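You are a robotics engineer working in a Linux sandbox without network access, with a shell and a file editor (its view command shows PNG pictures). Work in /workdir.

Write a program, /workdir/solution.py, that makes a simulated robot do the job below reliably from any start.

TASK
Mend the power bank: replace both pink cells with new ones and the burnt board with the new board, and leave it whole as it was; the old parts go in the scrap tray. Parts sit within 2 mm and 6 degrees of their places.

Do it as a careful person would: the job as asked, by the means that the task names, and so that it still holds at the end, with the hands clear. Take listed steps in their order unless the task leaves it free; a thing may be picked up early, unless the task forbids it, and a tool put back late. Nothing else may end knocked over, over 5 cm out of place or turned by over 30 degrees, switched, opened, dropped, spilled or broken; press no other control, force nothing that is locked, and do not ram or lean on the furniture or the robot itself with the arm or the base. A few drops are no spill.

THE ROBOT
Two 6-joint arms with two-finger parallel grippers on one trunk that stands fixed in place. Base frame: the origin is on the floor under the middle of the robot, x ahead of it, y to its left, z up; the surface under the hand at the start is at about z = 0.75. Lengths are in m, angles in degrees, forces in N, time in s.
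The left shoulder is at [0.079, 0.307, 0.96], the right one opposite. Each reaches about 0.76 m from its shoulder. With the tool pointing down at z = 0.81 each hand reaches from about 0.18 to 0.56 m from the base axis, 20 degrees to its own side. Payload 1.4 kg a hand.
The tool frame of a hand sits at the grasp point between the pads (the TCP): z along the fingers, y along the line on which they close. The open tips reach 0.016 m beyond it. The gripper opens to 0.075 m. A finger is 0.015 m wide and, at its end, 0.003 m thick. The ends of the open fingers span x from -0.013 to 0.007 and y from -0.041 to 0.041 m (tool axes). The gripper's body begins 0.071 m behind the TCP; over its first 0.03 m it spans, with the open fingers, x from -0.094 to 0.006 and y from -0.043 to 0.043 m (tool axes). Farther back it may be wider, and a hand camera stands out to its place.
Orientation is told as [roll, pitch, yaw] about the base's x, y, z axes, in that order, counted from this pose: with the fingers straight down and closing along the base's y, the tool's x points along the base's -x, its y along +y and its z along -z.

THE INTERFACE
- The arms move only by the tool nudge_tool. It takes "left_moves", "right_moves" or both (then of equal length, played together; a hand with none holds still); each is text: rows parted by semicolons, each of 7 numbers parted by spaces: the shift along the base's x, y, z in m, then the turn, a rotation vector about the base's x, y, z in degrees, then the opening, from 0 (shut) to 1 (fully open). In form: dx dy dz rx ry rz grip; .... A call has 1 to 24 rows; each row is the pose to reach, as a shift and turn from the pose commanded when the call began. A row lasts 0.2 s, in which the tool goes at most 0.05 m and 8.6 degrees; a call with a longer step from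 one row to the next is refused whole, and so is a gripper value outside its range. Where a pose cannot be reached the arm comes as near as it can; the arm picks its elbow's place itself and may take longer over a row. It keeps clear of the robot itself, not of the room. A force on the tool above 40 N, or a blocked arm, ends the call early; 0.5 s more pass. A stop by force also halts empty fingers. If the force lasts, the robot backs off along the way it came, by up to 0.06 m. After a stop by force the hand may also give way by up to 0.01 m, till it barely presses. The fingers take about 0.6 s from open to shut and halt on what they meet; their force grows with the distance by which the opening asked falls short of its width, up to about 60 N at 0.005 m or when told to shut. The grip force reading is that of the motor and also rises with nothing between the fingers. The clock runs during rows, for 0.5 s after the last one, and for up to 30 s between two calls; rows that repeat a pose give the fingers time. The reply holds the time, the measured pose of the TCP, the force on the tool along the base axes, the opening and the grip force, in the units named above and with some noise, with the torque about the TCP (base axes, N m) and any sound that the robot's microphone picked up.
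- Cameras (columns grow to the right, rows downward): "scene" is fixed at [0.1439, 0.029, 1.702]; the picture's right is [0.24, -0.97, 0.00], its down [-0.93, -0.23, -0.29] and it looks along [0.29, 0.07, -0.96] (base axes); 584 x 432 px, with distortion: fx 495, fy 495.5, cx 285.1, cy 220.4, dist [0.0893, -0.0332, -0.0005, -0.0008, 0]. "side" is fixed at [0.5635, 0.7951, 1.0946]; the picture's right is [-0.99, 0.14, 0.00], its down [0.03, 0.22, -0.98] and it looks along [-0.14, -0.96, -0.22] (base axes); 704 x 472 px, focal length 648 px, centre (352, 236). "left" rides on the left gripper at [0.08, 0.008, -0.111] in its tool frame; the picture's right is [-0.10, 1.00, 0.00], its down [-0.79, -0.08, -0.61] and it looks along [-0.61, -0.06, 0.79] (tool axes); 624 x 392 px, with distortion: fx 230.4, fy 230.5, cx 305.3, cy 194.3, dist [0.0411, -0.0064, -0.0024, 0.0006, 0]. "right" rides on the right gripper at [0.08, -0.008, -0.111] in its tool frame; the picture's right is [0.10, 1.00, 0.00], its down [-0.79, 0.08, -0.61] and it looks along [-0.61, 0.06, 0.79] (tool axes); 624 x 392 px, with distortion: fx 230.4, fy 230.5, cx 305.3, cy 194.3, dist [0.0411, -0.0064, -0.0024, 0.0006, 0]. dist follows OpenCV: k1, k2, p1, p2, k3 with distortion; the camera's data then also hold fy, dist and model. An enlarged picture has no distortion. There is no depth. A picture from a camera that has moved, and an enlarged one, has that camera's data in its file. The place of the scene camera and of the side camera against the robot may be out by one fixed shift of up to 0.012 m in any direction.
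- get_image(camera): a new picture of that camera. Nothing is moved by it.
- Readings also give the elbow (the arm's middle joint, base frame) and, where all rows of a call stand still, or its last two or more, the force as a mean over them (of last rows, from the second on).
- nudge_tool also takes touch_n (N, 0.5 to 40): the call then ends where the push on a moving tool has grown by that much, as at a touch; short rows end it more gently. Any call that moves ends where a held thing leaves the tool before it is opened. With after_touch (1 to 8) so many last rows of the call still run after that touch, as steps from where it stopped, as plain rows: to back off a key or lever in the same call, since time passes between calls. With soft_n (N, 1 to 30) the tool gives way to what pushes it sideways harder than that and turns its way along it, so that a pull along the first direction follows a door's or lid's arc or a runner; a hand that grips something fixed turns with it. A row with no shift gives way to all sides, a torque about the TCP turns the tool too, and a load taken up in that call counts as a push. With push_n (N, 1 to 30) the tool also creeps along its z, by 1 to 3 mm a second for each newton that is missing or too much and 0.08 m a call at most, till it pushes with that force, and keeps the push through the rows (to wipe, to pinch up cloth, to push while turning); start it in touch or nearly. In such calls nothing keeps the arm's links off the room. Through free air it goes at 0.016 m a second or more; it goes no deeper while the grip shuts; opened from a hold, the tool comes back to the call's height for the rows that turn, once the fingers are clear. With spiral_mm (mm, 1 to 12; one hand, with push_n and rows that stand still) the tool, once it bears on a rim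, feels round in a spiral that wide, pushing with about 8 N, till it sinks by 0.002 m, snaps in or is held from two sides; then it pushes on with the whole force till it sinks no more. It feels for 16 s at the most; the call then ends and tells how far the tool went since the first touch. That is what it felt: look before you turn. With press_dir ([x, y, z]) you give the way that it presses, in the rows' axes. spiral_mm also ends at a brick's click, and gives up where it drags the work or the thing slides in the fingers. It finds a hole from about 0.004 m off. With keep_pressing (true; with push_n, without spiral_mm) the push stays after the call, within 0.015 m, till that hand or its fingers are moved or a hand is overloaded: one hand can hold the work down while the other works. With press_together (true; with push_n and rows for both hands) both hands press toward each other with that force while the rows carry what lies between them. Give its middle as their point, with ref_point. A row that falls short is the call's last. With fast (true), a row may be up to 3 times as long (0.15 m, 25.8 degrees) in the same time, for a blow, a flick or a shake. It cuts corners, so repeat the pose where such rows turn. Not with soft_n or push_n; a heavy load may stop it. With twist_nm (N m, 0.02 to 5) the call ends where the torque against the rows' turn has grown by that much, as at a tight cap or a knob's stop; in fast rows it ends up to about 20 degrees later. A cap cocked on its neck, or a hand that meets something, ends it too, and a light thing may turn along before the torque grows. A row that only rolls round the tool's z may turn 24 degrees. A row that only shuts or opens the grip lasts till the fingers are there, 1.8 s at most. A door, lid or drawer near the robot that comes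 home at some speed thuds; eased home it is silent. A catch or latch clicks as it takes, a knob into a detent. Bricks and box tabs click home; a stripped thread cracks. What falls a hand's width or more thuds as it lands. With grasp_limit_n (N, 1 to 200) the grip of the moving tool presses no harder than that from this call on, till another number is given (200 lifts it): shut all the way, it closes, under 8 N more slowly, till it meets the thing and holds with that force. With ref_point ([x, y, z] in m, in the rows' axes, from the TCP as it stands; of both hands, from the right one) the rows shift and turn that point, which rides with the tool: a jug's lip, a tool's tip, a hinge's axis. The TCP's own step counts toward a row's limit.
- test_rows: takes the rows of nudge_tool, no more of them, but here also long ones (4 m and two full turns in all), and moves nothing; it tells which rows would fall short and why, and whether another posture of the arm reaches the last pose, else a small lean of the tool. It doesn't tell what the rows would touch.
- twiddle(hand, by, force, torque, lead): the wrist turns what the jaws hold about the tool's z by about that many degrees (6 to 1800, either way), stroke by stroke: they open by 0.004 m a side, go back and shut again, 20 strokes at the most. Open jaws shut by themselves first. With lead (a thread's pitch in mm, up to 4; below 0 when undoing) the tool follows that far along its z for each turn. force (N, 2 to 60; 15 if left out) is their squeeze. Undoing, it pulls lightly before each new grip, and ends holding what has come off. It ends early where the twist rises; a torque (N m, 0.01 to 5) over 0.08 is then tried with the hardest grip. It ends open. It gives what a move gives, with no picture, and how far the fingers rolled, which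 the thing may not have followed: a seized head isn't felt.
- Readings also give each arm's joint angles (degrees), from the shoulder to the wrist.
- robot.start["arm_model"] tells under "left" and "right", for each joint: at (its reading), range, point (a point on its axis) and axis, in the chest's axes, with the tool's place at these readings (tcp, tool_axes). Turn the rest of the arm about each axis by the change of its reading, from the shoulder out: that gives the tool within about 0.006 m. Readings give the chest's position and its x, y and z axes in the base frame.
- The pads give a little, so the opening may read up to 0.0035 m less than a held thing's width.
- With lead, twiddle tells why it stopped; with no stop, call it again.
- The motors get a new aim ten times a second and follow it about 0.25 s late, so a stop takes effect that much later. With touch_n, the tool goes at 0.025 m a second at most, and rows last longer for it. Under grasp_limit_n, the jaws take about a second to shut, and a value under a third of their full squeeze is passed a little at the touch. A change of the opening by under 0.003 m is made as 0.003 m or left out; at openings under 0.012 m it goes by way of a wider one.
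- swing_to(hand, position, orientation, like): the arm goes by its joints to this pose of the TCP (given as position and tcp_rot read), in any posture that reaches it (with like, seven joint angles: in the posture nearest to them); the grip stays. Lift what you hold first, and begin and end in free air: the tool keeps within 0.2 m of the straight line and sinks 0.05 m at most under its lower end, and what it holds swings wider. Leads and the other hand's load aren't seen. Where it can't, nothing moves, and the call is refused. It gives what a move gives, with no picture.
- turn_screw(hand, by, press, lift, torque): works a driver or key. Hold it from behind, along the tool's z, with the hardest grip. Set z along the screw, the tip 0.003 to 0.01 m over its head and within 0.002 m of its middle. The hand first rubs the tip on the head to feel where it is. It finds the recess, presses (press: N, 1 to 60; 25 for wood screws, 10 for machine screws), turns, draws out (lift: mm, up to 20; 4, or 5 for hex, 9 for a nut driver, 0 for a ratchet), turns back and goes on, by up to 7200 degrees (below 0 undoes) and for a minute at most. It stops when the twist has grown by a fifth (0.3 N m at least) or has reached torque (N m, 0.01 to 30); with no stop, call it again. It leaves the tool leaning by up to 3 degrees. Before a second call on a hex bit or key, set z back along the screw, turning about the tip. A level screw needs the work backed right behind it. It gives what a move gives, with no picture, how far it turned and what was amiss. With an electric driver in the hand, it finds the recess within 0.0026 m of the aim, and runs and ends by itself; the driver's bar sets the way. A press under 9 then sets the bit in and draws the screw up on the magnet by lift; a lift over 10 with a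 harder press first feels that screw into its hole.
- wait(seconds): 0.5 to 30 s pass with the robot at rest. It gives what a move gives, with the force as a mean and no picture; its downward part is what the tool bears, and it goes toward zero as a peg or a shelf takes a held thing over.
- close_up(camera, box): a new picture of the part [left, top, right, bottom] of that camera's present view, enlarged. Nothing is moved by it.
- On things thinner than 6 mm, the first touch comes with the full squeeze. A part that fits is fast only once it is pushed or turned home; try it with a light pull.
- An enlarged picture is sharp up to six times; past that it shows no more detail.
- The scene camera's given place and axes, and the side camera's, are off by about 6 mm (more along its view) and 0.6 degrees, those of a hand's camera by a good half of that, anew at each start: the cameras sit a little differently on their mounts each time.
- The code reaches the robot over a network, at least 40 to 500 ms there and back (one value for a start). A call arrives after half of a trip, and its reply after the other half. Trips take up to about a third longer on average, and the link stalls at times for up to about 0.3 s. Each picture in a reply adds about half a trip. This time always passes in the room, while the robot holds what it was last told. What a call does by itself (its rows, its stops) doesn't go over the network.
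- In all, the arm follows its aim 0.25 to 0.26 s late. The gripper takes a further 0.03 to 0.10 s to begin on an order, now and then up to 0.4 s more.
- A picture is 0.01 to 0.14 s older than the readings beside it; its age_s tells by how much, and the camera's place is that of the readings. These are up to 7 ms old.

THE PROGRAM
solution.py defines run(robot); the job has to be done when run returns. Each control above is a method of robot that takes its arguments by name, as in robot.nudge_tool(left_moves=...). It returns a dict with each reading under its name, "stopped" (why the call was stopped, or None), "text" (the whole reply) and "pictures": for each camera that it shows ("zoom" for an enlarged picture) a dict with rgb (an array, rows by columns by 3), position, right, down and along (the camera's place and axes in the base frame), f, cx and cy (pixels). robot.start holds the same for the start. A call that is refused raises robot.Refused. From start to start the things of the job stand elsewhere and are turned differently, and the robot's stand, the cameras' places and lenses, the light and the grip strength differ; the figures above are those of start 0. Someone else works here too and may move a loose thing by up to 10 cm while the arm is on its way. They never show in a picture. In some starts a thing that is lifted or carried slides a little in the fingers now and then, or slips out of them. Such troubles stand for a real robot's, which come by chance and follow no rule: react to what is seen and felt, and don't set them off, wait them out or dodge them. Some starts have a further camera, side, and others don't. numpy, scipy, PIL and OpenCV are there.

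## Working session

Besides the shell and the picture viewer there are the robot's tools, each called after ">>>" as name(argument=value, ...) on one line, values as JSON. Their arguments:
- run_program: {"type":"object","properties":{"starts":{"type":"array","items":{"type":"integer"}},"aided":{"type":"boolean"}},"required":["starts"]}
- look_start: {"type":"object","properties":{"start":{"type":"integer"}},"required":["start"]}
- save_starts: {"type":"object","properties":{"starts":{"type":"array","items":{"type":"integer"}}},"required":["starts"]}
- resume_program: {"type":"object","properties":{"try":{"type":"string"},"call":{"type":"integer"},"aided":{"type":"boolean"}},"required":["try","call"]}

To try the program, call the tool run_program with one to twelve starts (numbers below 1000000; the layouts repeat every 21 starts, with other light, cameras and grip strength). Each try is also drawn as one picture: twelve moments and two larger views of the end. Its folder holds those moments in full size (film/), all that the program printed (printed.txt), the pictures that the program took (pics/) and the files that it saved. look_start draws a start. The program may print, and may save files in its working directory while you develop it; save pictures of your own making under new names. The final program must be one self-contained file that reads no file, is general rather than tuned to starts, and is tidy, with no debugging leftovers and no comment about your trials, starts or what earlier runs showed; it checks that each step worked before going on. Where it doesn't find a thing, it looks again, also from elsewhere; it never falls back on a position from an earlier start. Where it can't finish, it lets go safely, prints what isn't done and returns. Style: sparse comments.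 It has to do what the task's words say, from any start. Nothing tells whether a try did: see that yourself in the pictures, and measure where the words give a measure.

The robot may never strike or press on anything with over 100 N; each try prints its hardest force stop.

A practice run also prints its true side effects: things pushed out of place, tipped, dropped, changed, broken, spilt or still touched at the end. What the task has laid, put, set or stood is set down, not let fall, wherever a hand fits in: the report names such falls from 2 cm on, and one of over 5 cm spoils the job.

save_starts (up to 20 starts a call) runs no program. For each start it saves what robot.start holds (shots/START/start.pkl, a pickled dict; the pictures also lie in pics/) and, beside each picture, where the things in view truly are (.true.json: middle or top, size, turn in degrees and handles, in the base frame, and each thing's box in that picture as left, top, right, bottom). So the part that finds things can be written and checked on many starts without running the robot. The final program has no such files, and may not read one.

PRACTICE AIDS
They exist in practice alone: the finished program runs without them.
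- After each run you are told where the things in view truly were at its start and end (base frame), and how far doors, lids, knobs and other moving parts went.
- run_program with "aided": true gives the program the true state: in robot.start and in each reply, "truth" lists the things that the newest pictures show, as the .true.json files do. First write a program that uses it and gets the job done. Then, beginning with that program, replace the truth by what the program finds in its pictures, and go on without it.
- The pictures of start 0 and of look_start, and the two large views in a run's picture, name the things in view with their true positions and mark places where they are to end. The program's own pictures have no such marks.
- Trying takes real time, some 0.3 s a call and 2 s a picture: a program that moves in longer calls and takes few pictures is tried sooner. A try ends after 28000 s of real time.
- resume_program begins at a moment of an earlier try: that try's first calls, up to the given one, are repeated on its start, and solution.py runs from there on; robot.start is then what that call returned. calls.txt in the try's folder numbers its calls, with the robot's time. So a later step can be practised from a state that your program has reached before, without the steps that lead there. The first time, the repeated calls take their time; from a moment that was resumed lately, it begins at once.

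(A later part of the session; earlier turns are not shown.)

```bash
cd /workdir; python3 -c "
import pickle,json,glob
d=pickle.load(open('shots/0/start.pkl','rb'))
for k,v in d.items():
    if k=='pictures':
        for c,p in v.items(): print(c,{a:(b if a!='rgb' else b.shape) for a,b in p.items()})
    else: print(k,repr(v))
names=set()
for s in range(20):
    T={}
    for f in glob.glob(f'shots/{s}/pics/*.true.json'):
        for t in json.load(open(f))['things']:
            T[(t['name'],tuple(t.get('centre',t.get('top'))))]=t
    print('---',s, sorted(x.split('_')[1].split('.')[0] for x in glob.glob(f'shots/{s}/pics/*.true.json')))
    for k,t in sorted(T.items()):
        print('   ',t['name'],k[1],t.get('size'),t.get('yaw'),t.get('foot_top_z'))
"; python3 -c "
import numpy,scipy,cv2,PIL;print(numpy.__version__,scipy.__version__,cv2.__version__,PIL.__version__)"; python3 -c "import matplotlib"; python3 -c "import torch";python3 -c "import mujoco"; which gcc cc
```

```text
stopped None
text 'clock: 0.0\nleft_position: [0.293, 0.4085, 0.9662]\nleft_tcp_rot: [0.6, 0.4, 0.1]\nleft_ft_force: [0.3, 0.4, 0.3]\nleft_moment: [-0.02, 0.02, 0.01]\nleft_gripper_width: 0.0751\nleft_grip_force: 0.1\nleft_joint angles: [-21.0, 5.7, 0.0, 101.8, 72.6, 90.7, -20.9]\nleft_elbow: [0.1029, 0.317, 1.2231]\nright_position: [0.3155, -0.2368, 0.9691]\nright_tcp_rot: [0.3, 0.0, -0.1]\nright_ft_force: [-0.3, 0.2, 0.5]\nright_moment: [-0.02, 0.0, -0.02]\nright_gripper_width: 0.0751\nright_grip_force: 0.1\nright_joint angles: [11.7, 7.3, 0.0, 99.3, 73.4, 89.7, 11.7]\nright_elbow: [0.1131, -0.2891, 1.2222]\nchest position: [-0.0001, -0.0001, 0.9602]\nchest axes: [[1.0, 0.0002, 0.0], [-0.0002, 1.0, 0.0], [0.0, 0.0, 1.0]]'
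clock 0.0
left_position [0.293, 0.4085, 0.9662]
left_tcp_rot [0.6, 0.4, 0.1]
left_ft_force [0.3, 0.4, 0.3]
left_moment [-0.02, 0.02, 0.01]
left_gripper_width 0.0751
left_grip_force 0.1
left_joint angles [-21.0, 5.7, 0.0, 101.8, 72.6, 90.7, -20.9]
left_elbow [0.1029, 0.317, 1.2231]
right_position [0.3155, -0.2368, 0.9691]
right_tcp_rot [0.3, 0.0, -0.1]
right_ft_force [-0.3, 0.2, 0.5]
right_moment [-0.02, 0.0, -0.02]
right_gripper_width 0.0751
right_grip_force 0.1
right_joint angles [11.7, 7.3, 0.0, 99.3, 73.4, 89.7, 11.7]
right_elbow [0.1131, -0.2891, 1.2222]
chest position [-0.0001, -0.0001, 0.9602]
chest axes [[1.0, 0.0002, 0.0], [-0.0002, 1.0, 0.0], [0.0, 0.0, 1.0]]
scene {'position': array([0.1439, 0.029 , 1.702 ]), 'right': array([ 0.2397, -0.9708,  0.    ]), 'down': array([-0.9278, -0.2291, -0.2943]), 'along': array([ 0.2857,  0.0706, -0.9557]), 'f': 495.0, 'cx': 285.1, 'cy': 220.4, 'fy': 495.5, 'dist': array([ 0.0893, -0.0332, -0.0005, -0.0008,  0.    ]), 'model': 'radial', 'age_s': 0.113, 'rgb': (432, 584, 3)}
right {'position': array([ 0.2343, -0.2469,  1.08  ]), 'right': array([-0.0974,  0.9952,  0.0054]), 'down': array([0.7867, 0.0737, 0.6129]), 'along': array([ 0.6096,  0.0639, -0.7901]), 'f': 230.4, 'cx': 305.3, 'cy': 194.3, 'fy': 230.5, 'dist': array([ 0.0411, -0.0064, -0.0024,  0.0006,  0.    ]), 'model': 'radial', 'age_s': 0.038, 'rgb': (392, 624, 3)}
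left {'position': array([0.2133, 0.4155, 1.0769]), 'right': array([0.0943, 0.9955, 0.0095]), 'down': array([ 0.7913, -0.0808,  0.6062]), 'along': array([ 0.6042, -0.0496, -0.7953]), 'f': 230.4, 'cx': 305.3, 'cy': 194.3, 'fy': 230.5, 'dist': array([ 0.0411, -0.0064, -0.0024,  0.0006,  0.    ]), 'model': 'radial', 'age_s': 0.034, 'rgb': (392, 624, 3)}
side {'position': array([0.5635, 0.7951, 1.0946]), 'right': array([-0.9896,  0.1436,  0.    ]), 'down': array([ 0.0318,  0.2192, -0.9752]), 'along': array([-0.1401, -0.965 , -0.2215]), 'f': 648.4, 'cx': 352.0, 'cy': 236.0, 'age_s': 0.071, 'rgb': (472, 704, 3)}
arm_model {'left': {'at': [-21.02, 5.73, 0.0, 101.78, 72.64, 90.72, -20.93], 'range': [[-148.0, 173.0], [-88.0, 118.0], [0.0, 0.0], [2.0, 175.0], [-88.0, 88.0], [2.0, 178.0], [-118.0, 118.0]], 'point': [[0.06, 0.3, -0.0409], [0.0787, 0.3072, 0.0], [0.0787, 0.3072, 0.0], [0.1033, 0.3166, 0.2627], [0.3382, 0.4069, 0.2462], [0.3749, 0.421, 0.1721], [0.3378, 0.4072, 0.1369]], 'axis': [[0.0, 0.0, -1.0], [-0.3587, 0.9334, 0.0], [0.0, 0.0, 0.0], [-0.3587, 0.9334, 0.0], [-0.3587, 0.9334, 0.0], [0.9334, 0.3587, -0.0028], [0.0071, -0.0107, 0.9999]], 'slides': [False, False, False, False, False, False, False], 'tcp': [0.2929, 0.4086, 0.0062], 'tool_axes': [[-1.0, -0.0017, 0.0071], [-0.0016, 0.9999, 0.0107], [-0.0071, 0.0107, -0.9999]]}, 'right': {'at': [11.66, 7.33, 0.0, 99.27, 73.35, 89.66, 11.73], 'range': [[-148.0, 173.0], [-88.0, 118.0], [0.0, 0.0], [2.0, 175.0], [-88.0, 88.0], [2.0, 178.0], [-118.0, 118.0]], 'point': [[0.06, -0.3, -0.0409], [0.0796, -0.2959, 0.0], [0.0796, -0.2959, 0.0], [0.1126, -0.2891, 0.2618], [0.3593, -0.2382, 0.2494], [0.398, -0.2303, 0.1754], [0.3594, -0.238, 0.1401]], 'axis': [[0.0, 0.0, 1.0], [-0.202, 0.9794, 0.0], [0.0, 0.0, 0.0], [-0.202, 0.9794, 0.0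], [-0.202, 0.9794, 0.0], [-0.9794, -0.202, -0.0009], [-0.0003, 0.0061, -1.0]], 'slides': [False, False, False, False, False, False, False], 'tcp': [0.3153, -0.2372, 0.0091], 'tool_axes': [[-1.0, 0.0013, 0.0003], [0.0013, 1.0, 0.0061], [-0.0003, 0.0061, -1.0]]}}
--- 0 ['left', 'right', 'scene', 'side']
    blue swing-hood box (0.482, -0.583, 0.912) [0.073, 0.078, 0.044] -135.0 [0.89, 0.934]
    burnt board (0.471, -0.108, 0.763) [0.022, 0.046, 0.008] -107.0 [0.759, 0.767]
    clear swing hood (0.474, -0.575, 0.943) None None None
    large water bottle (0.366, -0.395, 0.907) [0.086, 0.083, 0.315] -95.0 [0.75, 1.065]
    new board (0.521, 0.118, 0.766) [0.022, 0.046, 0.008] -146.0 [0.762, 0.77]
    new green cell (0.519, -0.003, 0.759) [0.065, 0.018, 0.018] 127.0 [0.75, 0.768]
    new green cell (0.629, 0.052, 0.759) [0.065, 0.018, 0.018] 116.0 [0.75, 0.768]
    power bank case (0.455, -0.157, 0.763) [0.132, 0.058, 0.027] -107.0 [0.75, 0.777]
    red scrap tray (0.368, -0.04, 0.765) [0.1, 0.125, 0.03] -66.0 [0.75, 0.78]
    scrap tray (0.368, -0.04, 0.754) [0.092, 0.116] -66.0 None
    tall black gift box (0.563, -0.543, 0.92) [0.069, 0.125, 0.06] -135.0 [0.89, 0.95]
    tall black gift box lid (0.563, -0.543, 0.946) [0.077, 0.133, 0.016] -135.0 [0.938, 0.954]
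    warmer switch (0.637, -0.051, 0.783) None None None
    white glue spreader (0.629, -0.29, 0.753) [0.111, 0.011, 0.006] -127.0 [0.75, 0.756]
    white power bank lid (0.46, -0.144, 0.768) [0.104, 0.058, 0.018] -107.0 [0.759, 0.777]
    white spares tray (0.547, 0.15, 0.756) [0.13, 0.13, 0.013] -146.0 [0.75, 0.763]
--- 1 ['left', 'right', 'scene', 'side']
    burnt board (0.511, 0.105, 0.763) [0.022, 0.046, 0.008] -110.0 [0.759, 0.767]
    new board (0.467, 0.175, 0.766) [0.022, 0.046, 0.008] -90.0 [0.762, 0.77]
    new green cell (0.404, -0.022, 0.759) [0.065, 0.018, 0.018] -117.0 [0.75, 0.768]
    new green cell (0.518, 0.341, 0.759) [0.065, 0.018, 0.018] -25.0 [0.75, 0.768]
    power bank case (0.493, 0.057, 0.763) [0.132, 0.058, 0.027] -110.0 [0.75, 0.777]
    red scrap tray (0.517, -0.083, 0.765) [0.1, 0.125, 0.03] 92.0 [0.75, 0.78]
    scrap tray (0.517, -0.083, 0.754) [0.092, 0.116] 92.0 None
    warmer switch (0.637, 0.164, 0.783) None None None
    white power bank lid (0.498, 0.07, 0.768) [0.104, 0.058, 0.018] -110.0 [0.759, 0.777]
    white spares tray (0.455, 0.215, 0.756) [0.13, 0.13, 0.013] -90.0 [0.75, 0.763]
--- 2 ['left', 'right', 'scene', 'side']
    blue bottle cap (0.588, -0.321, 1.061) [0.034, 0.034, 0.014] -50.0 [1.054, 1.068]
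    burnt board (0.404, 0.037, 0.763) [0.022, 0.046, 0.008] -123.0 [0.759, 0.767]
    large water bottle (0.588, -0.321, 0.907) [0.086, 0.083, 0.315] -50.0 [0.75, 1.065]
    new board (0.374, 0.157, 0.766) [0.022, 0.046, 0.008] -112.0 [0.762, 0.77]
    new green cell (0.463, 0.18, 0.759) [0.065, 0.018, 0.018] -121.0 [0.746, 0.772]
    new green cell (0.494, 0.058, 0.759) [0.065, 0.018, 0.018] -37.0 [0.75, 0.768]
    power bank case (0.376, -0.005, 0.763) [0.132, 0.058, 0.027] -123.0 [0.75, 0.777]
    red scrap tray (0.355, -0.165, 0.765) [0.1, 0.125, 0.03] -90.0 [0.75, 0.78]
    scrap tray (0.355, -0.165, 0.754) [0.092, 0.116] -90.0 None
    screen warmer (0.62, 0.18, 0.785) [0.23, 0.15, 0.07] -90.0 [0.75, 0.82]
    warmer switch (0.537, 0.114, 0.783) None None None
    white power bank lid (0.384, 0.006, 0.768) [0.104, 0.058, 0.018] -123.0 [0.759, 0.777]
    white spares tray (0.377, 0.198, 0.756) [0.13, 0.13, 0.013] -112.0 [0.75, 0.763]
--- 3 ['left', 'right', 'scene', 'side']
    blue bottle cap (0.538, -0.271, 1.061) [0.034, 0.034, 0.014] -50.0 [1.054, 1.068]
    blue opening pick (0.488, 0.385, 0.75) [0.024, 0.025, 0.001] -81.0 [0.75, 0.751]
    blue opening pick (0.529, 0.386, 0.75) [0.024, 0.025, 0.001] -100.0 [0.75, 0.751]
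    burnt board (0.314, 0.088, 0.763) [0.022, 0.046, 0.008] -100.0 [0.759, 0.767]
    clear beaker (0.495, 0.505, 0.853) [0.086, 0.084, 0.105] -90.0 [0.8, 0.905]
    large water bottle (0.538, -0.271, 0.907) [0.086, 0.083, 0.315] -50.0 [0.75, 1.065]
    new board (0.377, 0.202, 0.766) [0.022, 0.046, 0.008] -112.0 [0.762, 0.77]
    new green cell (0.367, 0.317, 0.763) [0.065, 0.018, 0.018] 39.0 [0.751, 0.775]
    new green cell (0.452, 0.077, 0.759) [0.065, 0.018, 0.018] -78.0 [0.75, 0.768]
    power bank case (0.305, 0.038, 0.763) [0.132, 0.058, 0.027] -100.0 [0.75, 0.777]
    red scrap tray (0.305, -0.115, 0.765) [0.1, 0.125, 0.03] -90.0 [0.75, 0.78]
    scrap tray (0.305, -0.115, 0.754) [0.092, 0.116] -90.0 None
    screen warmer (0.57, 0.23, 0.785) [0.23, 0.15, 0.07] -90.0 [0.75, 0.82]
    warmer switch (0.487, 0.164, 0.783) None None None
    white power bank lid (0.308, 0.051, 0.768) [0.104, 0.058, 0.018] -100.0 [0.759, 0.777]
    white spares tray (0.381, 0.244, 0.756) [0.13, 0.13, 0.013] -112.0 [0.75, 0.763]
--- 4 ['left', 'right', 'scene', 'side']
    burnt board (0.464, 0.04, 0.763) [0.022, 0.046, 0.008] -79.0 [0.759, 0.767]
    new board (0.477, 0.146, 0.766) [0.022, 0.046, 0.008] -85.0 [0.762, 0.77]
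    new green cell (0.387, 0.316, 0.759) [0.065, 0.018, 0.018] 132.0 [0.75, 0.768]
    new green cell (0.401, 0.153, 0.763) [0.065, 0.018, 0.018] 162.0 [0.754, 0.772]
    power bank case (0.473, -0.01, 0.763) [0.132, 0.058, 0.027] -79.0 [0.75, 0.777]
    red scrap tray (0.612, -0.086, 0.765) [0.1, 0.125, 0.03] -46.0 [0.75, 0.78]
    scrap tray (0.612, -0.086, 0.754) [0.092, 0.116] -46.0 None
    warmer switch (0.637, 0.114, 0.783) None None None
    white power bank lid (0.47, 0.004, 0.768) [0.104, 0.058, 0.018] -79.0 [0.759, 0.777]
    white spares tray (0.462, 0.185, 0.756) [0.13, 0.13, 0.013] -85.0 [0.75, 0.763]
--- 5 ['left', 'right', 'scene', 'side']
    blue bottle cap (0.366, -0.325, 1.061) [0.034, 0.034, 0.014] -95.0 [1.054, 1.068]
    blue swing-hood box (0.482, -0.512, 0.912) [0.073, 0.078, 0.044] -135.0 [0.89, 0.934]
    burnt board (0.494, -0.127, 0.763) [0.022, 0.046, 0.008] 178.0 [0.759, 0.767]
    clear swing hood (0.473, -0.505, 0.943) None None None
    large water bottle (0.366, -0.325, 0.907) [0.086, 0.083, 0.315] -95.0 [0.75, 1.065]
    new board (0.527, 0.183, 0.766) [0.022, 0.046, 0.008] -131.0 [0.762, 0.77]
    new green cell (0.582, 0.08, 0.759) [0.065, 0.018, 0.018] 164.0 [0.75, 0.768]
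    new green cell (0.632, 0.134, 0.759) [0.065, 0.018, 0.018] -23.0 [0.75, 0.768]
    power bank case (0.444, -0.125, 0.763) [0.132, 0.058, 0.027] 178.0 [0.75, 0.777]
    red scrap tray (0.392, 0.08, 0.765) [0.1, 0.125, 0.03] -154.0 [0.75, 0.78]
    scrap tray (0.392, 0.08, 0.754) [0.092, 0.116] -154.0 None
    tall black gift box (0.563, -0.472, 0.92) [0.069, 0.125, 0.06] -135.0 [0.89, 0.95]
    tall black gift box lid (0.563, -0.472, 0.946) [0.077, 0.133, 0.016] -135.0 [0.938, 0.954]
    white glue spreader (0.629, -0.22, 0.753) [0.111, 0.011, 0.006] -127.0 [0.75, 0.756]
    white power bank lid (0.458, -0.125, 0.768) [0.104, 0.058, 0.018] 178.0 [0.759, 0.777]
    white spares tray (0.544, 0.221, 0.756) [0.13, 0.13, 0.013] -131.0 [0.75, 0.763]
--- 6 ['left', 'right', 'scene', 'side']
    blue bottle cap (0.436, -0.325, 1.061) [0.034, 0.034, 0.014] -95.0 [1.054, 1.068]
    blue swing-hood box (0.552, -0.512, 0.912) [0.073, 0.078, 0.044] -135.0 [0.89, 0.934]
    burnt board (0.532, -0.098, 0.763) [0.022, 0.046, 0.008] -100.0 [0.759, 0.767]
    clear swing hood (0.544, -0.505, 0.943) None None None
    large water bottle (0.436, -0.325, 0.907) [0.086, 0.083, 0.315] -95.0 [0.75, 1.065]
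    new board (0.62, 0.11, 0.766) [0.022, 0.046, 0.008] -144.0 [0.762, 0.77]
    new green cell (0.469, 0.116, 0.759) [0.065, 0.018, 0.018] -133.0 [0.75, 0.768]
    new green cell (0.618, -0.069, 0.759) [0.065, 0.018, 0.018] -55.0 [0.75, 0.768]
    power bank case (0.523, -0.149, 0.763) [0.132, 0.058, 0.027] -100.0 [0.75, 0.777]
    red scrap tray (0.426, -0.041, 0.765) [0.1, 0.125, 0.03] 126.0 [0.75, 0.78]
    scrap tray (0.426, -0.041, 0.754) [0.092, 0.116] 126.0 None
    white power bank lid (0.525, -0.135, 0.768) [0.104, 0.058, 0.018] -100.0 [0.759, 0.777]
--- 7 ['left', 'right', 'scene', 'side']
    blue opening pick (0.539, 0.285, 0.75) [0.024, 0.025, 0.001] -81.0 [0.75, 0.751]
    blue opening pick (0.579, 0.286, 0.75) [0.024, 0.025, 0.001] -100.0 [0.75, 0.751]
    blue opening pick (0.619, 0.286, 0.75) [0.024, 0.025, 0.001] -95.0 [0.75, 0.751]
    burnt board (0.348, -0.012, 0.763) [0.022, 0.046, 0.008] -72.0 [0.759, 0.767]
    clear beaker (0.545, 0.405, 0.853) [0.086, 0.084, 0.105] -90.0 [0.8, 0.905]
    large water bottle (0.588, -0.371, 0.907) [0.086, 0.083, 0.315] -50.0 [0.75, 1.065]
    new board (0.394, 0.13, 0.766) [0.022, 0.046, 0.008] -86.0 [0.762, 0.77]
    new green cell (0.268, 0.153, 0.759) [0.065, 0.018, 0.018] 97.0 [0.75, 0.768]
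    new green cell (0.585, -0.128, 0.759) [0.065, 0.018, 0.018] -151.0 [0.75, 0.768]
    power bank case (0.364, -0.06, 0.763) [0.132, 0.058, 0.027] -72.0 [0.75, 0.777]
    red scrap tray (0.355, -0.215, 0.765) [0.1, 0.125, 0.03] -90.0 [0.75, 0.78]
    scrap tray (0.355, -0.215, 0.754) [0.092, 0.116] -90.0 None
    screen warmer (0.62, 0.13, 0.785) [0.23, 0.15, 0.07] -90.0 [0.75, 0.82]
    warmer switch (0.537, 0.064, 0.783) None None None
    white power bank lid (0.359, -0.047, 0.768) [0.104, 0.058, 0.018] -72.0 [0.759, 0.777]
    white spares tray (0.379, 0.169, 0.756) [0.13, 0.13, 0.013] -86.0 [0.75, 0.763]
--- 8 ['left', 'right', 'scene', 'side']
    blue bottle cap (0.638, -0.371, 1.061) [0.034, 0.034, 0.014] -50.0 [1.054, 1.068]
    burnt board (0.425, -0.055, 0.763) [0.022, 0.046, 0.008] -144.0 [0.759, 0.767]
    large water bottle (0.638, -0.371, 0.907) [0.086, 0.083, 0.315] -50.0 [0.75, 1.065]
    new board (0.375, 0.048, 0.766) [0.022, 0.046, 0.008] -90.0 [0.762, 0.77]
    new green cell (0.402, 0.265, 0.759) [0.065, 0.018, 0.018] 160.0 [0.75, 0.768]
    new green cell (0.482, 0.102, 0.759) [0.065, 0.018, 0.018] -25.0 [0.75, 0.768]
    power bank case (0.383, -0.085, 0.763) [0.132, 0.058, 0.027] -144.0 [0.75, 0.777]
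    red scrap tray (0.535, -0.17, 0.765) [0.1, 0.125, 0.03] -172.0 [0.75, 0.78]
    scrap tray (0.535, -0.17, 0.754) [0.092, 0.116] -172.0 None
    warmer switch (0.587, 0.064, 0.783) None None None
    white power bank lid (0.395, -0.076, 0.768) [0.104, 0.058, 0.018] -144.0 [0.759, 0.777]
    white spares tray (0.363, 0.088, 0.756) [0.13, 0.13, 0.013] -90.0 [0.75, 0.763]
--- 9 ['left', 'right', 'scene', 'side']
    blue bottle cap (0.638, -0.371, 1.061) [0.034, 0.034, 0.014] -50.0 [1.054, 1.068]
    burnt board (0.413, -0.006, 0.763) [0.022, 0.046, 0.008] -92.0 [0.759, 0.767]
    large water bottle (0.638, -0.371, 0.907) [0.086, 0.083, 0.315] -50.0 [0.75, 1.065]
    new board (0.439, 0.094, 0.766) [0.022, 0.046, 0.008] -70.0 [0.762, 0.77]
    new green cell (0.282, 0.107, 0.759) [0.065, 0.018, 0.018] -116.0 [0.747, 0.771]
    new green cell (0.559, -0.13, 0.759) [0.065, 0.018, 0.018] 34.0 [0.75, 0.768]
    power bank case (0.412, -0.057, 0.763) [0.132, 0.058, 0.027] -92.0 [0.75, 0.777]
    red scrap tray (0.405, -0.215, 0.765) [0.1, 0.125, 0.03] -90.0 [0.75, 0.78]
    scrap tray (0.405, -0.215, 0.754) [0.092, 0.116] -90.0 None
    warmer switch (0.587, 0.064, 0.783) None None None
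    white power bank lid (0.412, -0.043, 0.768) [0.104, 0.058, 0.018] -92.0 [0.759, 0.777]
    white spares tray (0.414, 0.128, 0.756) [0.13, 0.13, 0.013] -70.0 [0.75, 0.763]
--- 10 ['left', 'right', 'scene', 'side']
    antistatic brush (0.618, 0.499, 0.804) [0.12, 0.009, 0.015] -86.0 [0.8, 0.809]
    burnt board (0.451, -0.015, 0.763) [0.022, 0.046, 0.008] -79.0 [0.759, 0.767]
    new board (0.495, 0.056, 0.766) [0.022, 0.046, 0.008] -83.0 [0.762, 0.77]
    new green cell (0.597, 0.2, 0.759) [0.065, 0.018, 0.018] 167.0 [0.75, 0.768]
    new green cell (0.606, 0.088, 0.759) [0.065, 0.018, 0.018] -60.0 [0.75, 0.768]
    power bank case (0.461, -0.065, 0.763) [0.132, 0.058, 0.027] -79.0 [0.75, 0.777]
    red scrap tray (0.635, -0.092, 0.765) [0.1, 0.125, 0.03] -38.0 [0.75, 0.78]
    scrap tray (0.635, -0.092, 0.754) [0.092, 0.116] -38.0 None
    white power bank lid (0.458, -0.052, 0.768) [0.104, 0.058, 0.018] -79.0 [0.759, 0.777]
    white spares tray (0.478, 0.095, 0.756) [0.13, 0.13, 0.013] -83.0 [0.75, 0.763]
--- 11 ['left', 'right', 'scene', 'side']
    blue bottle cap (0.588, -0.271, 1.061) [0.034, 0.034, 0.014] -50.0 [1.054, 1.068]
    blue opening pick (0.539, 0.385, 0.75) [0.024, 0.025, 0.001] -81.0 [0.75, 0.751]
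    blue opening pick (0.579, 0.386, 0.75) [0.024, 0.025, 0.001] -100.0 [0.75, 0.751]
    burnt board (0.361, 0.03, 0.763) [0.022, 0.046, 0.008] -128.0 [0.759, 0.767]
    large water bottle (0.588, -0.271, 0.907) [0.086, 0.083, 0.315] -50.0 [0.75, 1.065]
    new board (0.38, 0.169, 0.766) [0.022, 0.046, 0.008] -79.0 [0.762, 0.77]
    new green cell (0.416, 0.331, 0.759) [0.065, 0.018, 0.018] 14.0 [0.75, 0.768]
    new green cell (0.498, 0.155, 0.759) [0.065, 0.018, 0.018] 67.0 [0.75, 0.768]
    power bank case (0.329, -0.01, 0.763) [0.132, 0.058, 0.027] -128.0 [0.75, 0.777]
    red scrap tray (0.507, -0.031, 0.765) [0.1, 0.125, 0.03] -107.0 [0.75, 0.78]
    scrap tray (0.507, -0.031, 0.754) [0.092, 0.116] -107.0 None
    screen warmer (0.62, 0.23, 0.785) [0.23, 0.15, 0.07] -90.0 [0.75, 0.82]
    warmer switch (0.537, 0.164, 0.783) None None None
    white power bank lid (0.338, 0.001, 0.768) [0.104, 0.058, 0.018] -128.0 [0.759, 0.777]
    white spares tray (0.36, 0.206, 0.756) [0.13, 0.13, 0.013] -79.0 [0.75, 0.763]
--- 12 ['left', 'right', 'scene', 'side']
    blue opening pick (0.589, 0.285, 0.75) [0.024, 0.025, 0.001] -81.0 [0.75, 0.751]
    large water bottle (0.638, -0.371, 0.907) [0.086, 0.083, 0.315] -50.0 [0.75, 1.065]
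    new board (0.407, 0.101, 0.766) [0.022, 0.046, 0.008] -85.0 [0.762, 0.77]
    new green cell (0.484, 0.197, 0.759) [0.065, 0.018, 0.018] -49.0 [0.75, 0.768]
    new green cell (0.494, 0.02, 0.759) [0.065, 0.018, 0.018] -173.0 [0.75, 0.768]
    power bank case (0.364, -0.078, 0.763) [0.132, 0.058, 0.027] -129.0 [0.75, 0.777]
    red scrap tray (0.526, -0.109, 0.765) [0.1, 0.125, 0.03] 128.0 [0.75, 0.78]
    scrap tray (0.526, -0.109, 0.754) [0.092, 0.116] 128.0 None
    screen warmer (0.67, 0.13, 0.785) [0.23, 0.15, 0.07] -90.0 [0.75, 0.82]
    warmer switch (0.587, 0.064, 0.783) None None None
    white power bank lid (0.372, -0.067, 0.768) [0.104, 0.058, 0.018] -129.0 [0.759, 0.777]
    white spares tray (0.391, 0.14, 0.756) [0.13, 0.13, 0.013] -85.0 [0.75, 0.763]
--- 13 ['left', 'right', 'scene', 'side']
    blue bottle cap (0.366, -0.325, 1.061) [0.034, 0.034, 0.014] -95.0 [1.054, 1.068]
    blue swing-hood box (0.482, -0.512, 0.912) [0.073, 0.078, 0.044] -135.0 [0.89, 0.934]
    burnt board (0.549, -0.092, 0.763) [0.022, 0.046, 0.008] -154.0 [0.759, 0.767]
    clear swing hood (0.473, -0.505, 0.943) None None None
    large water bottle (0.366, -0.325, 0.907) [0.086, 0.083, 0.315] -95.0 [0.75, 1.065]
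    new board (0.487, 0.141, 0.766) [0.022, 0.046, 0.008] -142.0 [0.762, 0.77]
    new green cell (0.556, 0.063, 0.759) [0.065, 0.018, 0.018] 62.0 [0.75, 0.768]
    new green cell (0.582, 0.296, 0.759) [0.065, 0.018, 0.018] -47.0 [0.749, 0.769]
    power bank case (0.503, -0.114, 0.763) [0.132, 0.058, 0.027] -154.0 [0.75, 0.777]
    red scrap tray (0.354, -0.037, 0.765) [0.1, 0.125, 0.03] 50.0 [0.75, 0.78]
    scrap tray (0.354, -0.037, 0.754) [0.092, 0.116] 50.0 None
    tall black gift box (0.563, -0.472, 0.92) [0.069, 0.125, 0.06] -135.0 [0.89, 0.95]
    tall black gift box lid (0.563, -0.472, 0.946) [0.077, 0.133, 0.016] -135.0 [0.938, 0.954]
    white glue spreader (0.629, -0.22, 0.753) [0.111, 0.011, 0.006] -127.0 [0.75, 0.756]
    white power bank lid (0.516, -0.108, 0.768) [0.104, 0.058, 0.018] -154.0 [0.759, 0.777]
    white spares tray (0.511, 0.174, 0.756) [0.13, 0.13, 0.013] -142.0 [0.75, 0.763]
--- 14 ['left', 'right', 'scene', 'side']
    blue bottle cap (0.538, -0.421, 1.061) [0.034, 0.034, 0.014] -50.0 [1.054, 1.068]
    blue opening pick (0.489, 0.235, 0.75) [0.024, 0.025, 0.001] -81.0 [0.75, 0.751]
    blue opening pick (0.529, 0.236, 0.75) [0.024, 0.025, 0.001] -100.0 [0.75, 0.751]
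    blue opening pick (0.569, 0.236, 0.75) [0.024, 0.025, 0.001] -95.0 [0.75, 0.751]
    clear beaker (0.495, 0.355, 0.853) [0.086, 0.084, 0.105] -90.0 [0.8, 0.905]
    large water bottle (0.538, -0.421, 0.907) [0.086, 0.083, 0.315] -50.0 [0.75, 1.065]
    new board (0.356, 0.023, 0.766) [0.022, 0.046, 0.008] -88.0 [0.762, 0.77]
    new green cell (0.253, -0.158, 0.759) [0.065, 0.018, 0.018] -65.0 [0.75, 0.768]
    new green cell (0.32, -0.055, 0.759) [0.065, 0.018, 0.018] 174.0 [0.75, 0.768]
    power bank case (0.486, -0.126, 0.763) [0.132, 0.058, 0.027] -108.0 [0.75, 0.777]
    red scrap tray (0.305, -0.265, 0.765) [0.1, 0.125, 0.03] -90.0 [0.75, 0.78]
    scrap tray (0.305, -0.265, 0.754) [0.092, 0.116] -90.0 None
    screen warmer (0.57, 0.08, 0.785) [0.23, 0.15, 0.07] -90.0 [0.75, 0.82]
    warmer switch (0.487, 0.014, 0.783) None None None
    white power bank lid (0.49, -0.112, 0.768) [0.104, 0.058, 0.018] -108.0 [0.759, 0.777]
    white spares tray (0.343, 0.062, 0.756) [0.13, 0.13, 0.013] -88.0 [0.75, 0.763]
--- 15 ['left', 'right', 'scene', 'side']
    blue bottle cap (0.588, -0.271, 1.061) [0.034, 0.034, 0.014] -50.0 [1.054, 1.068]
    blue opening pick (0.539, 0.385, 0.75) [0.024, 0.025, 0.001] -81.0 [0.75, 0.751]
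    large water bottle (0.588, -0.271, 0.907) [0.086, 0.083, 0.315] -50.0 [0.75, 1.065]
    new board (0.427, 0.14, 0.766) [0.022, 0.046, 0.008] -89.0 [0.762, 0.77]
    new green cell (0.282, 0.271, 0.759) [0.065, 0.018, 0.018] -120.0 [0.75, 0.768]
    new green cell (0.505, -0.012, 0.759) [0.065, 0.018, 0.018] -37.0 [0.75, 0.768]
    power bank case (0.342, 0.027, 0.763) [0.132, 0.058, 0.027] -131.0 [0.75, 0.777]
    red scrap tray (0.355, -0.115, 0.765) [0.1, 0.125, 0.03] -90.0 [0.75, 0.78]
    scrap tray (0.355, -0.115, 0.754) [0.092, 0.116] -90.0 None
    screen warmer (0.62, 0.23, 0.785) [0.23, 0.15, 0.07] -90.0 [0.75, 0.82]
    warmer switch (0.537, 0.164, 0.783) None None None
    white power bank lid (0.351, 0.037, 0.768) [0.104, 0.058, 0.018] -131.0 [0.759, 0.777]
    white spares tray (0.414, 0.18, 0.756) [0.13, 0.13, 0.013] -89.0 [0.75, 0.763]
--- 16 ['left', 'right', 'scene', 'side']
    blue bottle cap (0.538, -0.371, 1.061) [0.034, 0.034, 0.014] -50.0 [1.054, 1.068]
    blue opening pick (0.489, 0.285, 0.75) [0.024, 0.025, 0.001] -81.0 [0.75, 0.751]
    blue opening pick (0.529, 0.286, 0.75) [0.024, 0.025, 0.001] -100.0 [0.75, 0.751]
    burnt board (0.35, -0.025, 0.763) [0.022, 0.046, 0.008] -116.0 [0.759, 0.767]
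    large water bottle (0.538, -0.371, 0.907) [0.086, 0.083, 0.315] -50.0 [0.75, 1.065]
    new board (0.369, 0.133, 0.766) [0.022, 0.046, 0.008] -92.0 [0.762, 0.77]
    new green cell (0.226, 0.059, 0.759) [0.065, 0.018, 0.018] 35.0 [0.75, 0.768]
    new green cell (0.465, 0.132, 0.759) [0.065, 0.018, 0.018] 110.0 [0.747, 0.771]
    power bank case (0.328, -0.071, 0.763) [0.132, 0.058, 0.027] -116.0 [0.75, 0.777]
    red scrap tray (0.305, -0.215, 0.765) [0.1, 0.125, 0.03] -90.0 [0.75, 0.78]
    scrap tray (0.305, -0.215, 0.754) [0.092, 0.116] -90.0 None
    screen warmer (0.57, 0.13, 0.785) [0.23, 0.15, 0.07] -90.0 [0.75, 0.82]
    warmer switch (0.487, 0.064, 0.783) None None None
    white glue spreader (0.65, -0.111, 0.753) [0.111, 0.011, 0.006] -82.0 [0.75, 0.756]
    white power bank lid (0.334, -0.058, 0.768) [0.104, 0.058, 0.018] -116.0 [0.759, 0.777]
    white spares tray (0.358, 0.174, 0.756) [0.13, 0.13, 0.013] -92.0 [0.75, 0.763]
--- 17 ['left', 'right', 'scene', 'side']
    antistatic brush (0.26, 0.401, 0.804) [0.12, 0.009, 0.015] -41.0 [0.8, 0.809]
    bath lid (0.465, 0.607, 0.915) None None None
    bath start key (0.428, 0.533, 0.85) None None None
    burnt board (0.516, 0.155, 0.763) [0.022, 0.046, 0.008] -47.0 [0.759, 0.767]
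    clear beaker (0.382, 0.389, 0.853) [0.086, 0.084, 0.105] -45.0 [0.8, 0.905]
    grey tool pot (0.467, 0.453, 0.84) [0.07, 0.068, 0.08] -45.0 [0.8, 0.88]
    kitchen scale (0.198, 0.622, 0.809) [0.17, 0.22, 0.018] -45.0 [0.8, 0.818]
    kitchen scale tare button (0.176, 0.523, 0.819) None None None
    new board (0.489, 0.03, 0.766) [0.022, 0.046, 0.008] -45.0 [0.762, 0.77]
    new green cell (0.342, 0.031, 0.759) [0.065, 0.018, 0.018] -42.0 [0.75, 0.768]
    new green cell (0.675, 0.042, 0.759) [0.065, 0.018, 0.018] -68.0 [0.75, 0.768]
    power bank case (0.55, 0.118, 0.763) [0.132, 0.058, 0.027] -47.0 [0.75, 0.777]
    scrap tray (0.638, -0.13, 0.754) [0.092, 0.116] -57.0 None
    ultrasonic bath (0.461, 0.603, 0.855) [0.134, 0.172, 0.11] -45.0 [0.8, 0.91]
    water-damaged green board (0.289, 0.495, 0.802) [0.06, 0.039, 0.003] -41.0 [0.8, 0.803]
    white power bank lid (0.541, 0.128, 0.768) [0.104, 0.058, 0.018] -47.0 [0.759, 0.777]
--- 18 ['left', 'right', 'scene', 'side']
    blue bottle cap (0.588, -0.321, 1.061) [0.034, 0.034, 0.014] -50.0 [1.054, 1.068]
    blue opening pick (0.539, 0.335, 0.75) [0.024, 0.025, 0.001] -81.0 [0.75, 0.751]
    blue opening pick (0.579, 0.336, 0.75) [0.024, 0.025, 0.001] -100.0 [0.75, 0.751]
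    burnt board (0.348, 0.046, 0.763) [0.022, 0.046, 0.008] -54.0 [0.759, 0.767]
    clear beaker (0.545, 0.455, 0.853) [0.086, 0.084, 0.105] -90.0 [0.8, 0.905]
    large water bottle (0.588, -0.321, 0.907) [0.086, 0.083, 0.315] -50.0 [0.75, 1.065]
    new board (0.367, 0.125, 0.766) [0.022, 0.046, 0.008] -90.0 [0.762, 0.77]
    new green cell (0.276, 0.294, 0.759) [0.065, 0.018, 0.018] -132.0 [0.75, 0.768]
    new green cell (0.464, 0.232, 0.759) [0.065, 0.018, 0.018] -93.0 [0.75, 0.768]
    power bank case (0.378, 0.004, 0.763) [0.132, 0.058, 0.027] -54.0 [0.75, 0.777]
    red scrap tray (0.355, -0.165, 0.765) [0.1, 0.125, 0.03] -90.0 [0.75, 0.78]
    scrap tray (0.355, -0.165, 0.754) [0.092, 0.116] -90.0 None
    screen warmer (0.62, 0.18, 0.785) [0.23, 0.15, 0.07] -90.0 [0.75, 0.82]
    warmer switch (0.537, 0.114, 0.783) None None None
    white power bank lid (0.37, 0.016, 0.768) [0.104, 0.058, 0.018] -54.0 [0.759, 0.777]
    white spares tray (0.355, 0.165, 0.756) [0.13, 0.13, 0.013] -90.0 [0.75, 0.763]
--- 19 ['left', 'right', 'scene', 'side']
    blue bottle cap (0.538, -0.371, 1.061) [0.034, 0.034, 0.014] -50.0 [1.054, 1.068]
    blue opening pick (0.489, 0.285, 0.75) [0.024, 0.025, 0.001] -81.0 [0.75, 0.751]
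    blue opening pick (0.529, 0.286, 0.75) [0.024, 0.025, 0.001] -100.0 [0.75, 0.751]
    large water bottle (0.538, -0.371, 0.907) [0.086, 0.083, 0.315] -50.0 [0.75, 1.065]
    new board (0.282, 0.0, 0.766) [0.022, 0.046, 0.008] -115.0 [0.762, 0.77]
    new green cell (0.302, 0.243, 0.759) [0.065, 0.018, 0.018] -30.0 [0.75, 0.768]
    new green cell (0.338, -0.097, 0.759) [0.065, 0.018, 0.018] 164.0 [0.75, 0.768]
    power bank case (0.45, -0.155, 0.763) [0.132, 0.058, 0.027] -103.0 [0.75, 0.777]
    red scrap tray (0.305, -0.215, 0.765) [0.1, 0.125, 0.03] -90.0 [0.75, 0.78]
    scrap tray (0.305, -0.215, 0.754) [0.092, 0.116] -90.0 None
    screen warmer (0.57, 0.13, 0.785) [0.23, 0.15, 0.07] -90.0 [0.75, 0.82]
    warmer switch (0.487, 0.064, 0.783) None None None
    white power bank lid (0.453, -0.141, 0.768) [0.104, 0.058, 0.018] -103.0 [0.759, 0.777]
    white spares tray (0.289, 0.041, 0.756) [0.13, 0.13, 0.013] -115.0 [0.75, 0.763]
2.3.5 1.16.1 4.12.0 12.3.0Traceback (most recent call last):
  File "<string>", line 1, in <module>
    import matplotlib
ModuleNotFoundError: No module named 'matplotlib'
Traceback (most recent call last):
  File "<string>", line 1, in <module>
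    import torch
ModuleNotFoundError: No module named 'torch'
which: no gcc in (/usr/local/sbin:/usr/local/bin:/usr/sbin:/usr/bin:/sbin:/bin)
which: no cc in (/usr/local/sbin:/usr/local/bin:/usr/sbin:/usr/bin:/sbin:/bin)
```

```bash
cd /workdir; mkdir -p v; cat > mont.py <<'EOF'
import cv2,sys,numpy as np
def mont(ims,cols,out=None,labels=None):
    h=max(i.shape[0] for i in ims); w=max(i.shape[1] for i in ims)
    rows=(len(ims)+cols-1)//cols
    M=np.zeros((rows*h,cols*w,3),np.uint8)
    for k,i in enumerate(ims):
        if i.ndim==2: i=cv2.cvtColor(i,cv2.COLOR_GRAY2BGR)
        r,c=divmod(k,cols); M[r*h:r*h+i.shape[0],c*w:c*w+i.shape[1]]=i
        if labels: cv2.putText(M,str(labels[k]),(c*w+4,r*h+16),0,0.55,(0,255,255),2)
    if out: cv2.imwrite(out,M)
    return M
if __name__=='__main__':
    out=sys.argv[1]; cols=int(sys.argv[2]); sc=float(sys.argv[3])
    fs=sys.argv[4:]
    ims=[cv2.imread(f) for f in fs]
    if sc!=1: ims=[cv2.resize(i,None,fx=sc,fy=sc,interpolation=cv2.INTER_AREA if sc<1 else cv2.INTER_CUBIC) for i in ims]
    mont(ims,cols,out,[f.split('/')[-1][:-4] for f in fs])
EOF
python3 -c "
from mont import *
for j in range(2):
    ims=[cv2.imread(f'shots/{s}/pics/000_scene.png') for s in range(j*9,j*9+9)]
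    mont(ims,3,f'v/sc{j}.png',list(range(j*9,j*9+9)))
"
```

```text
(no output)
```

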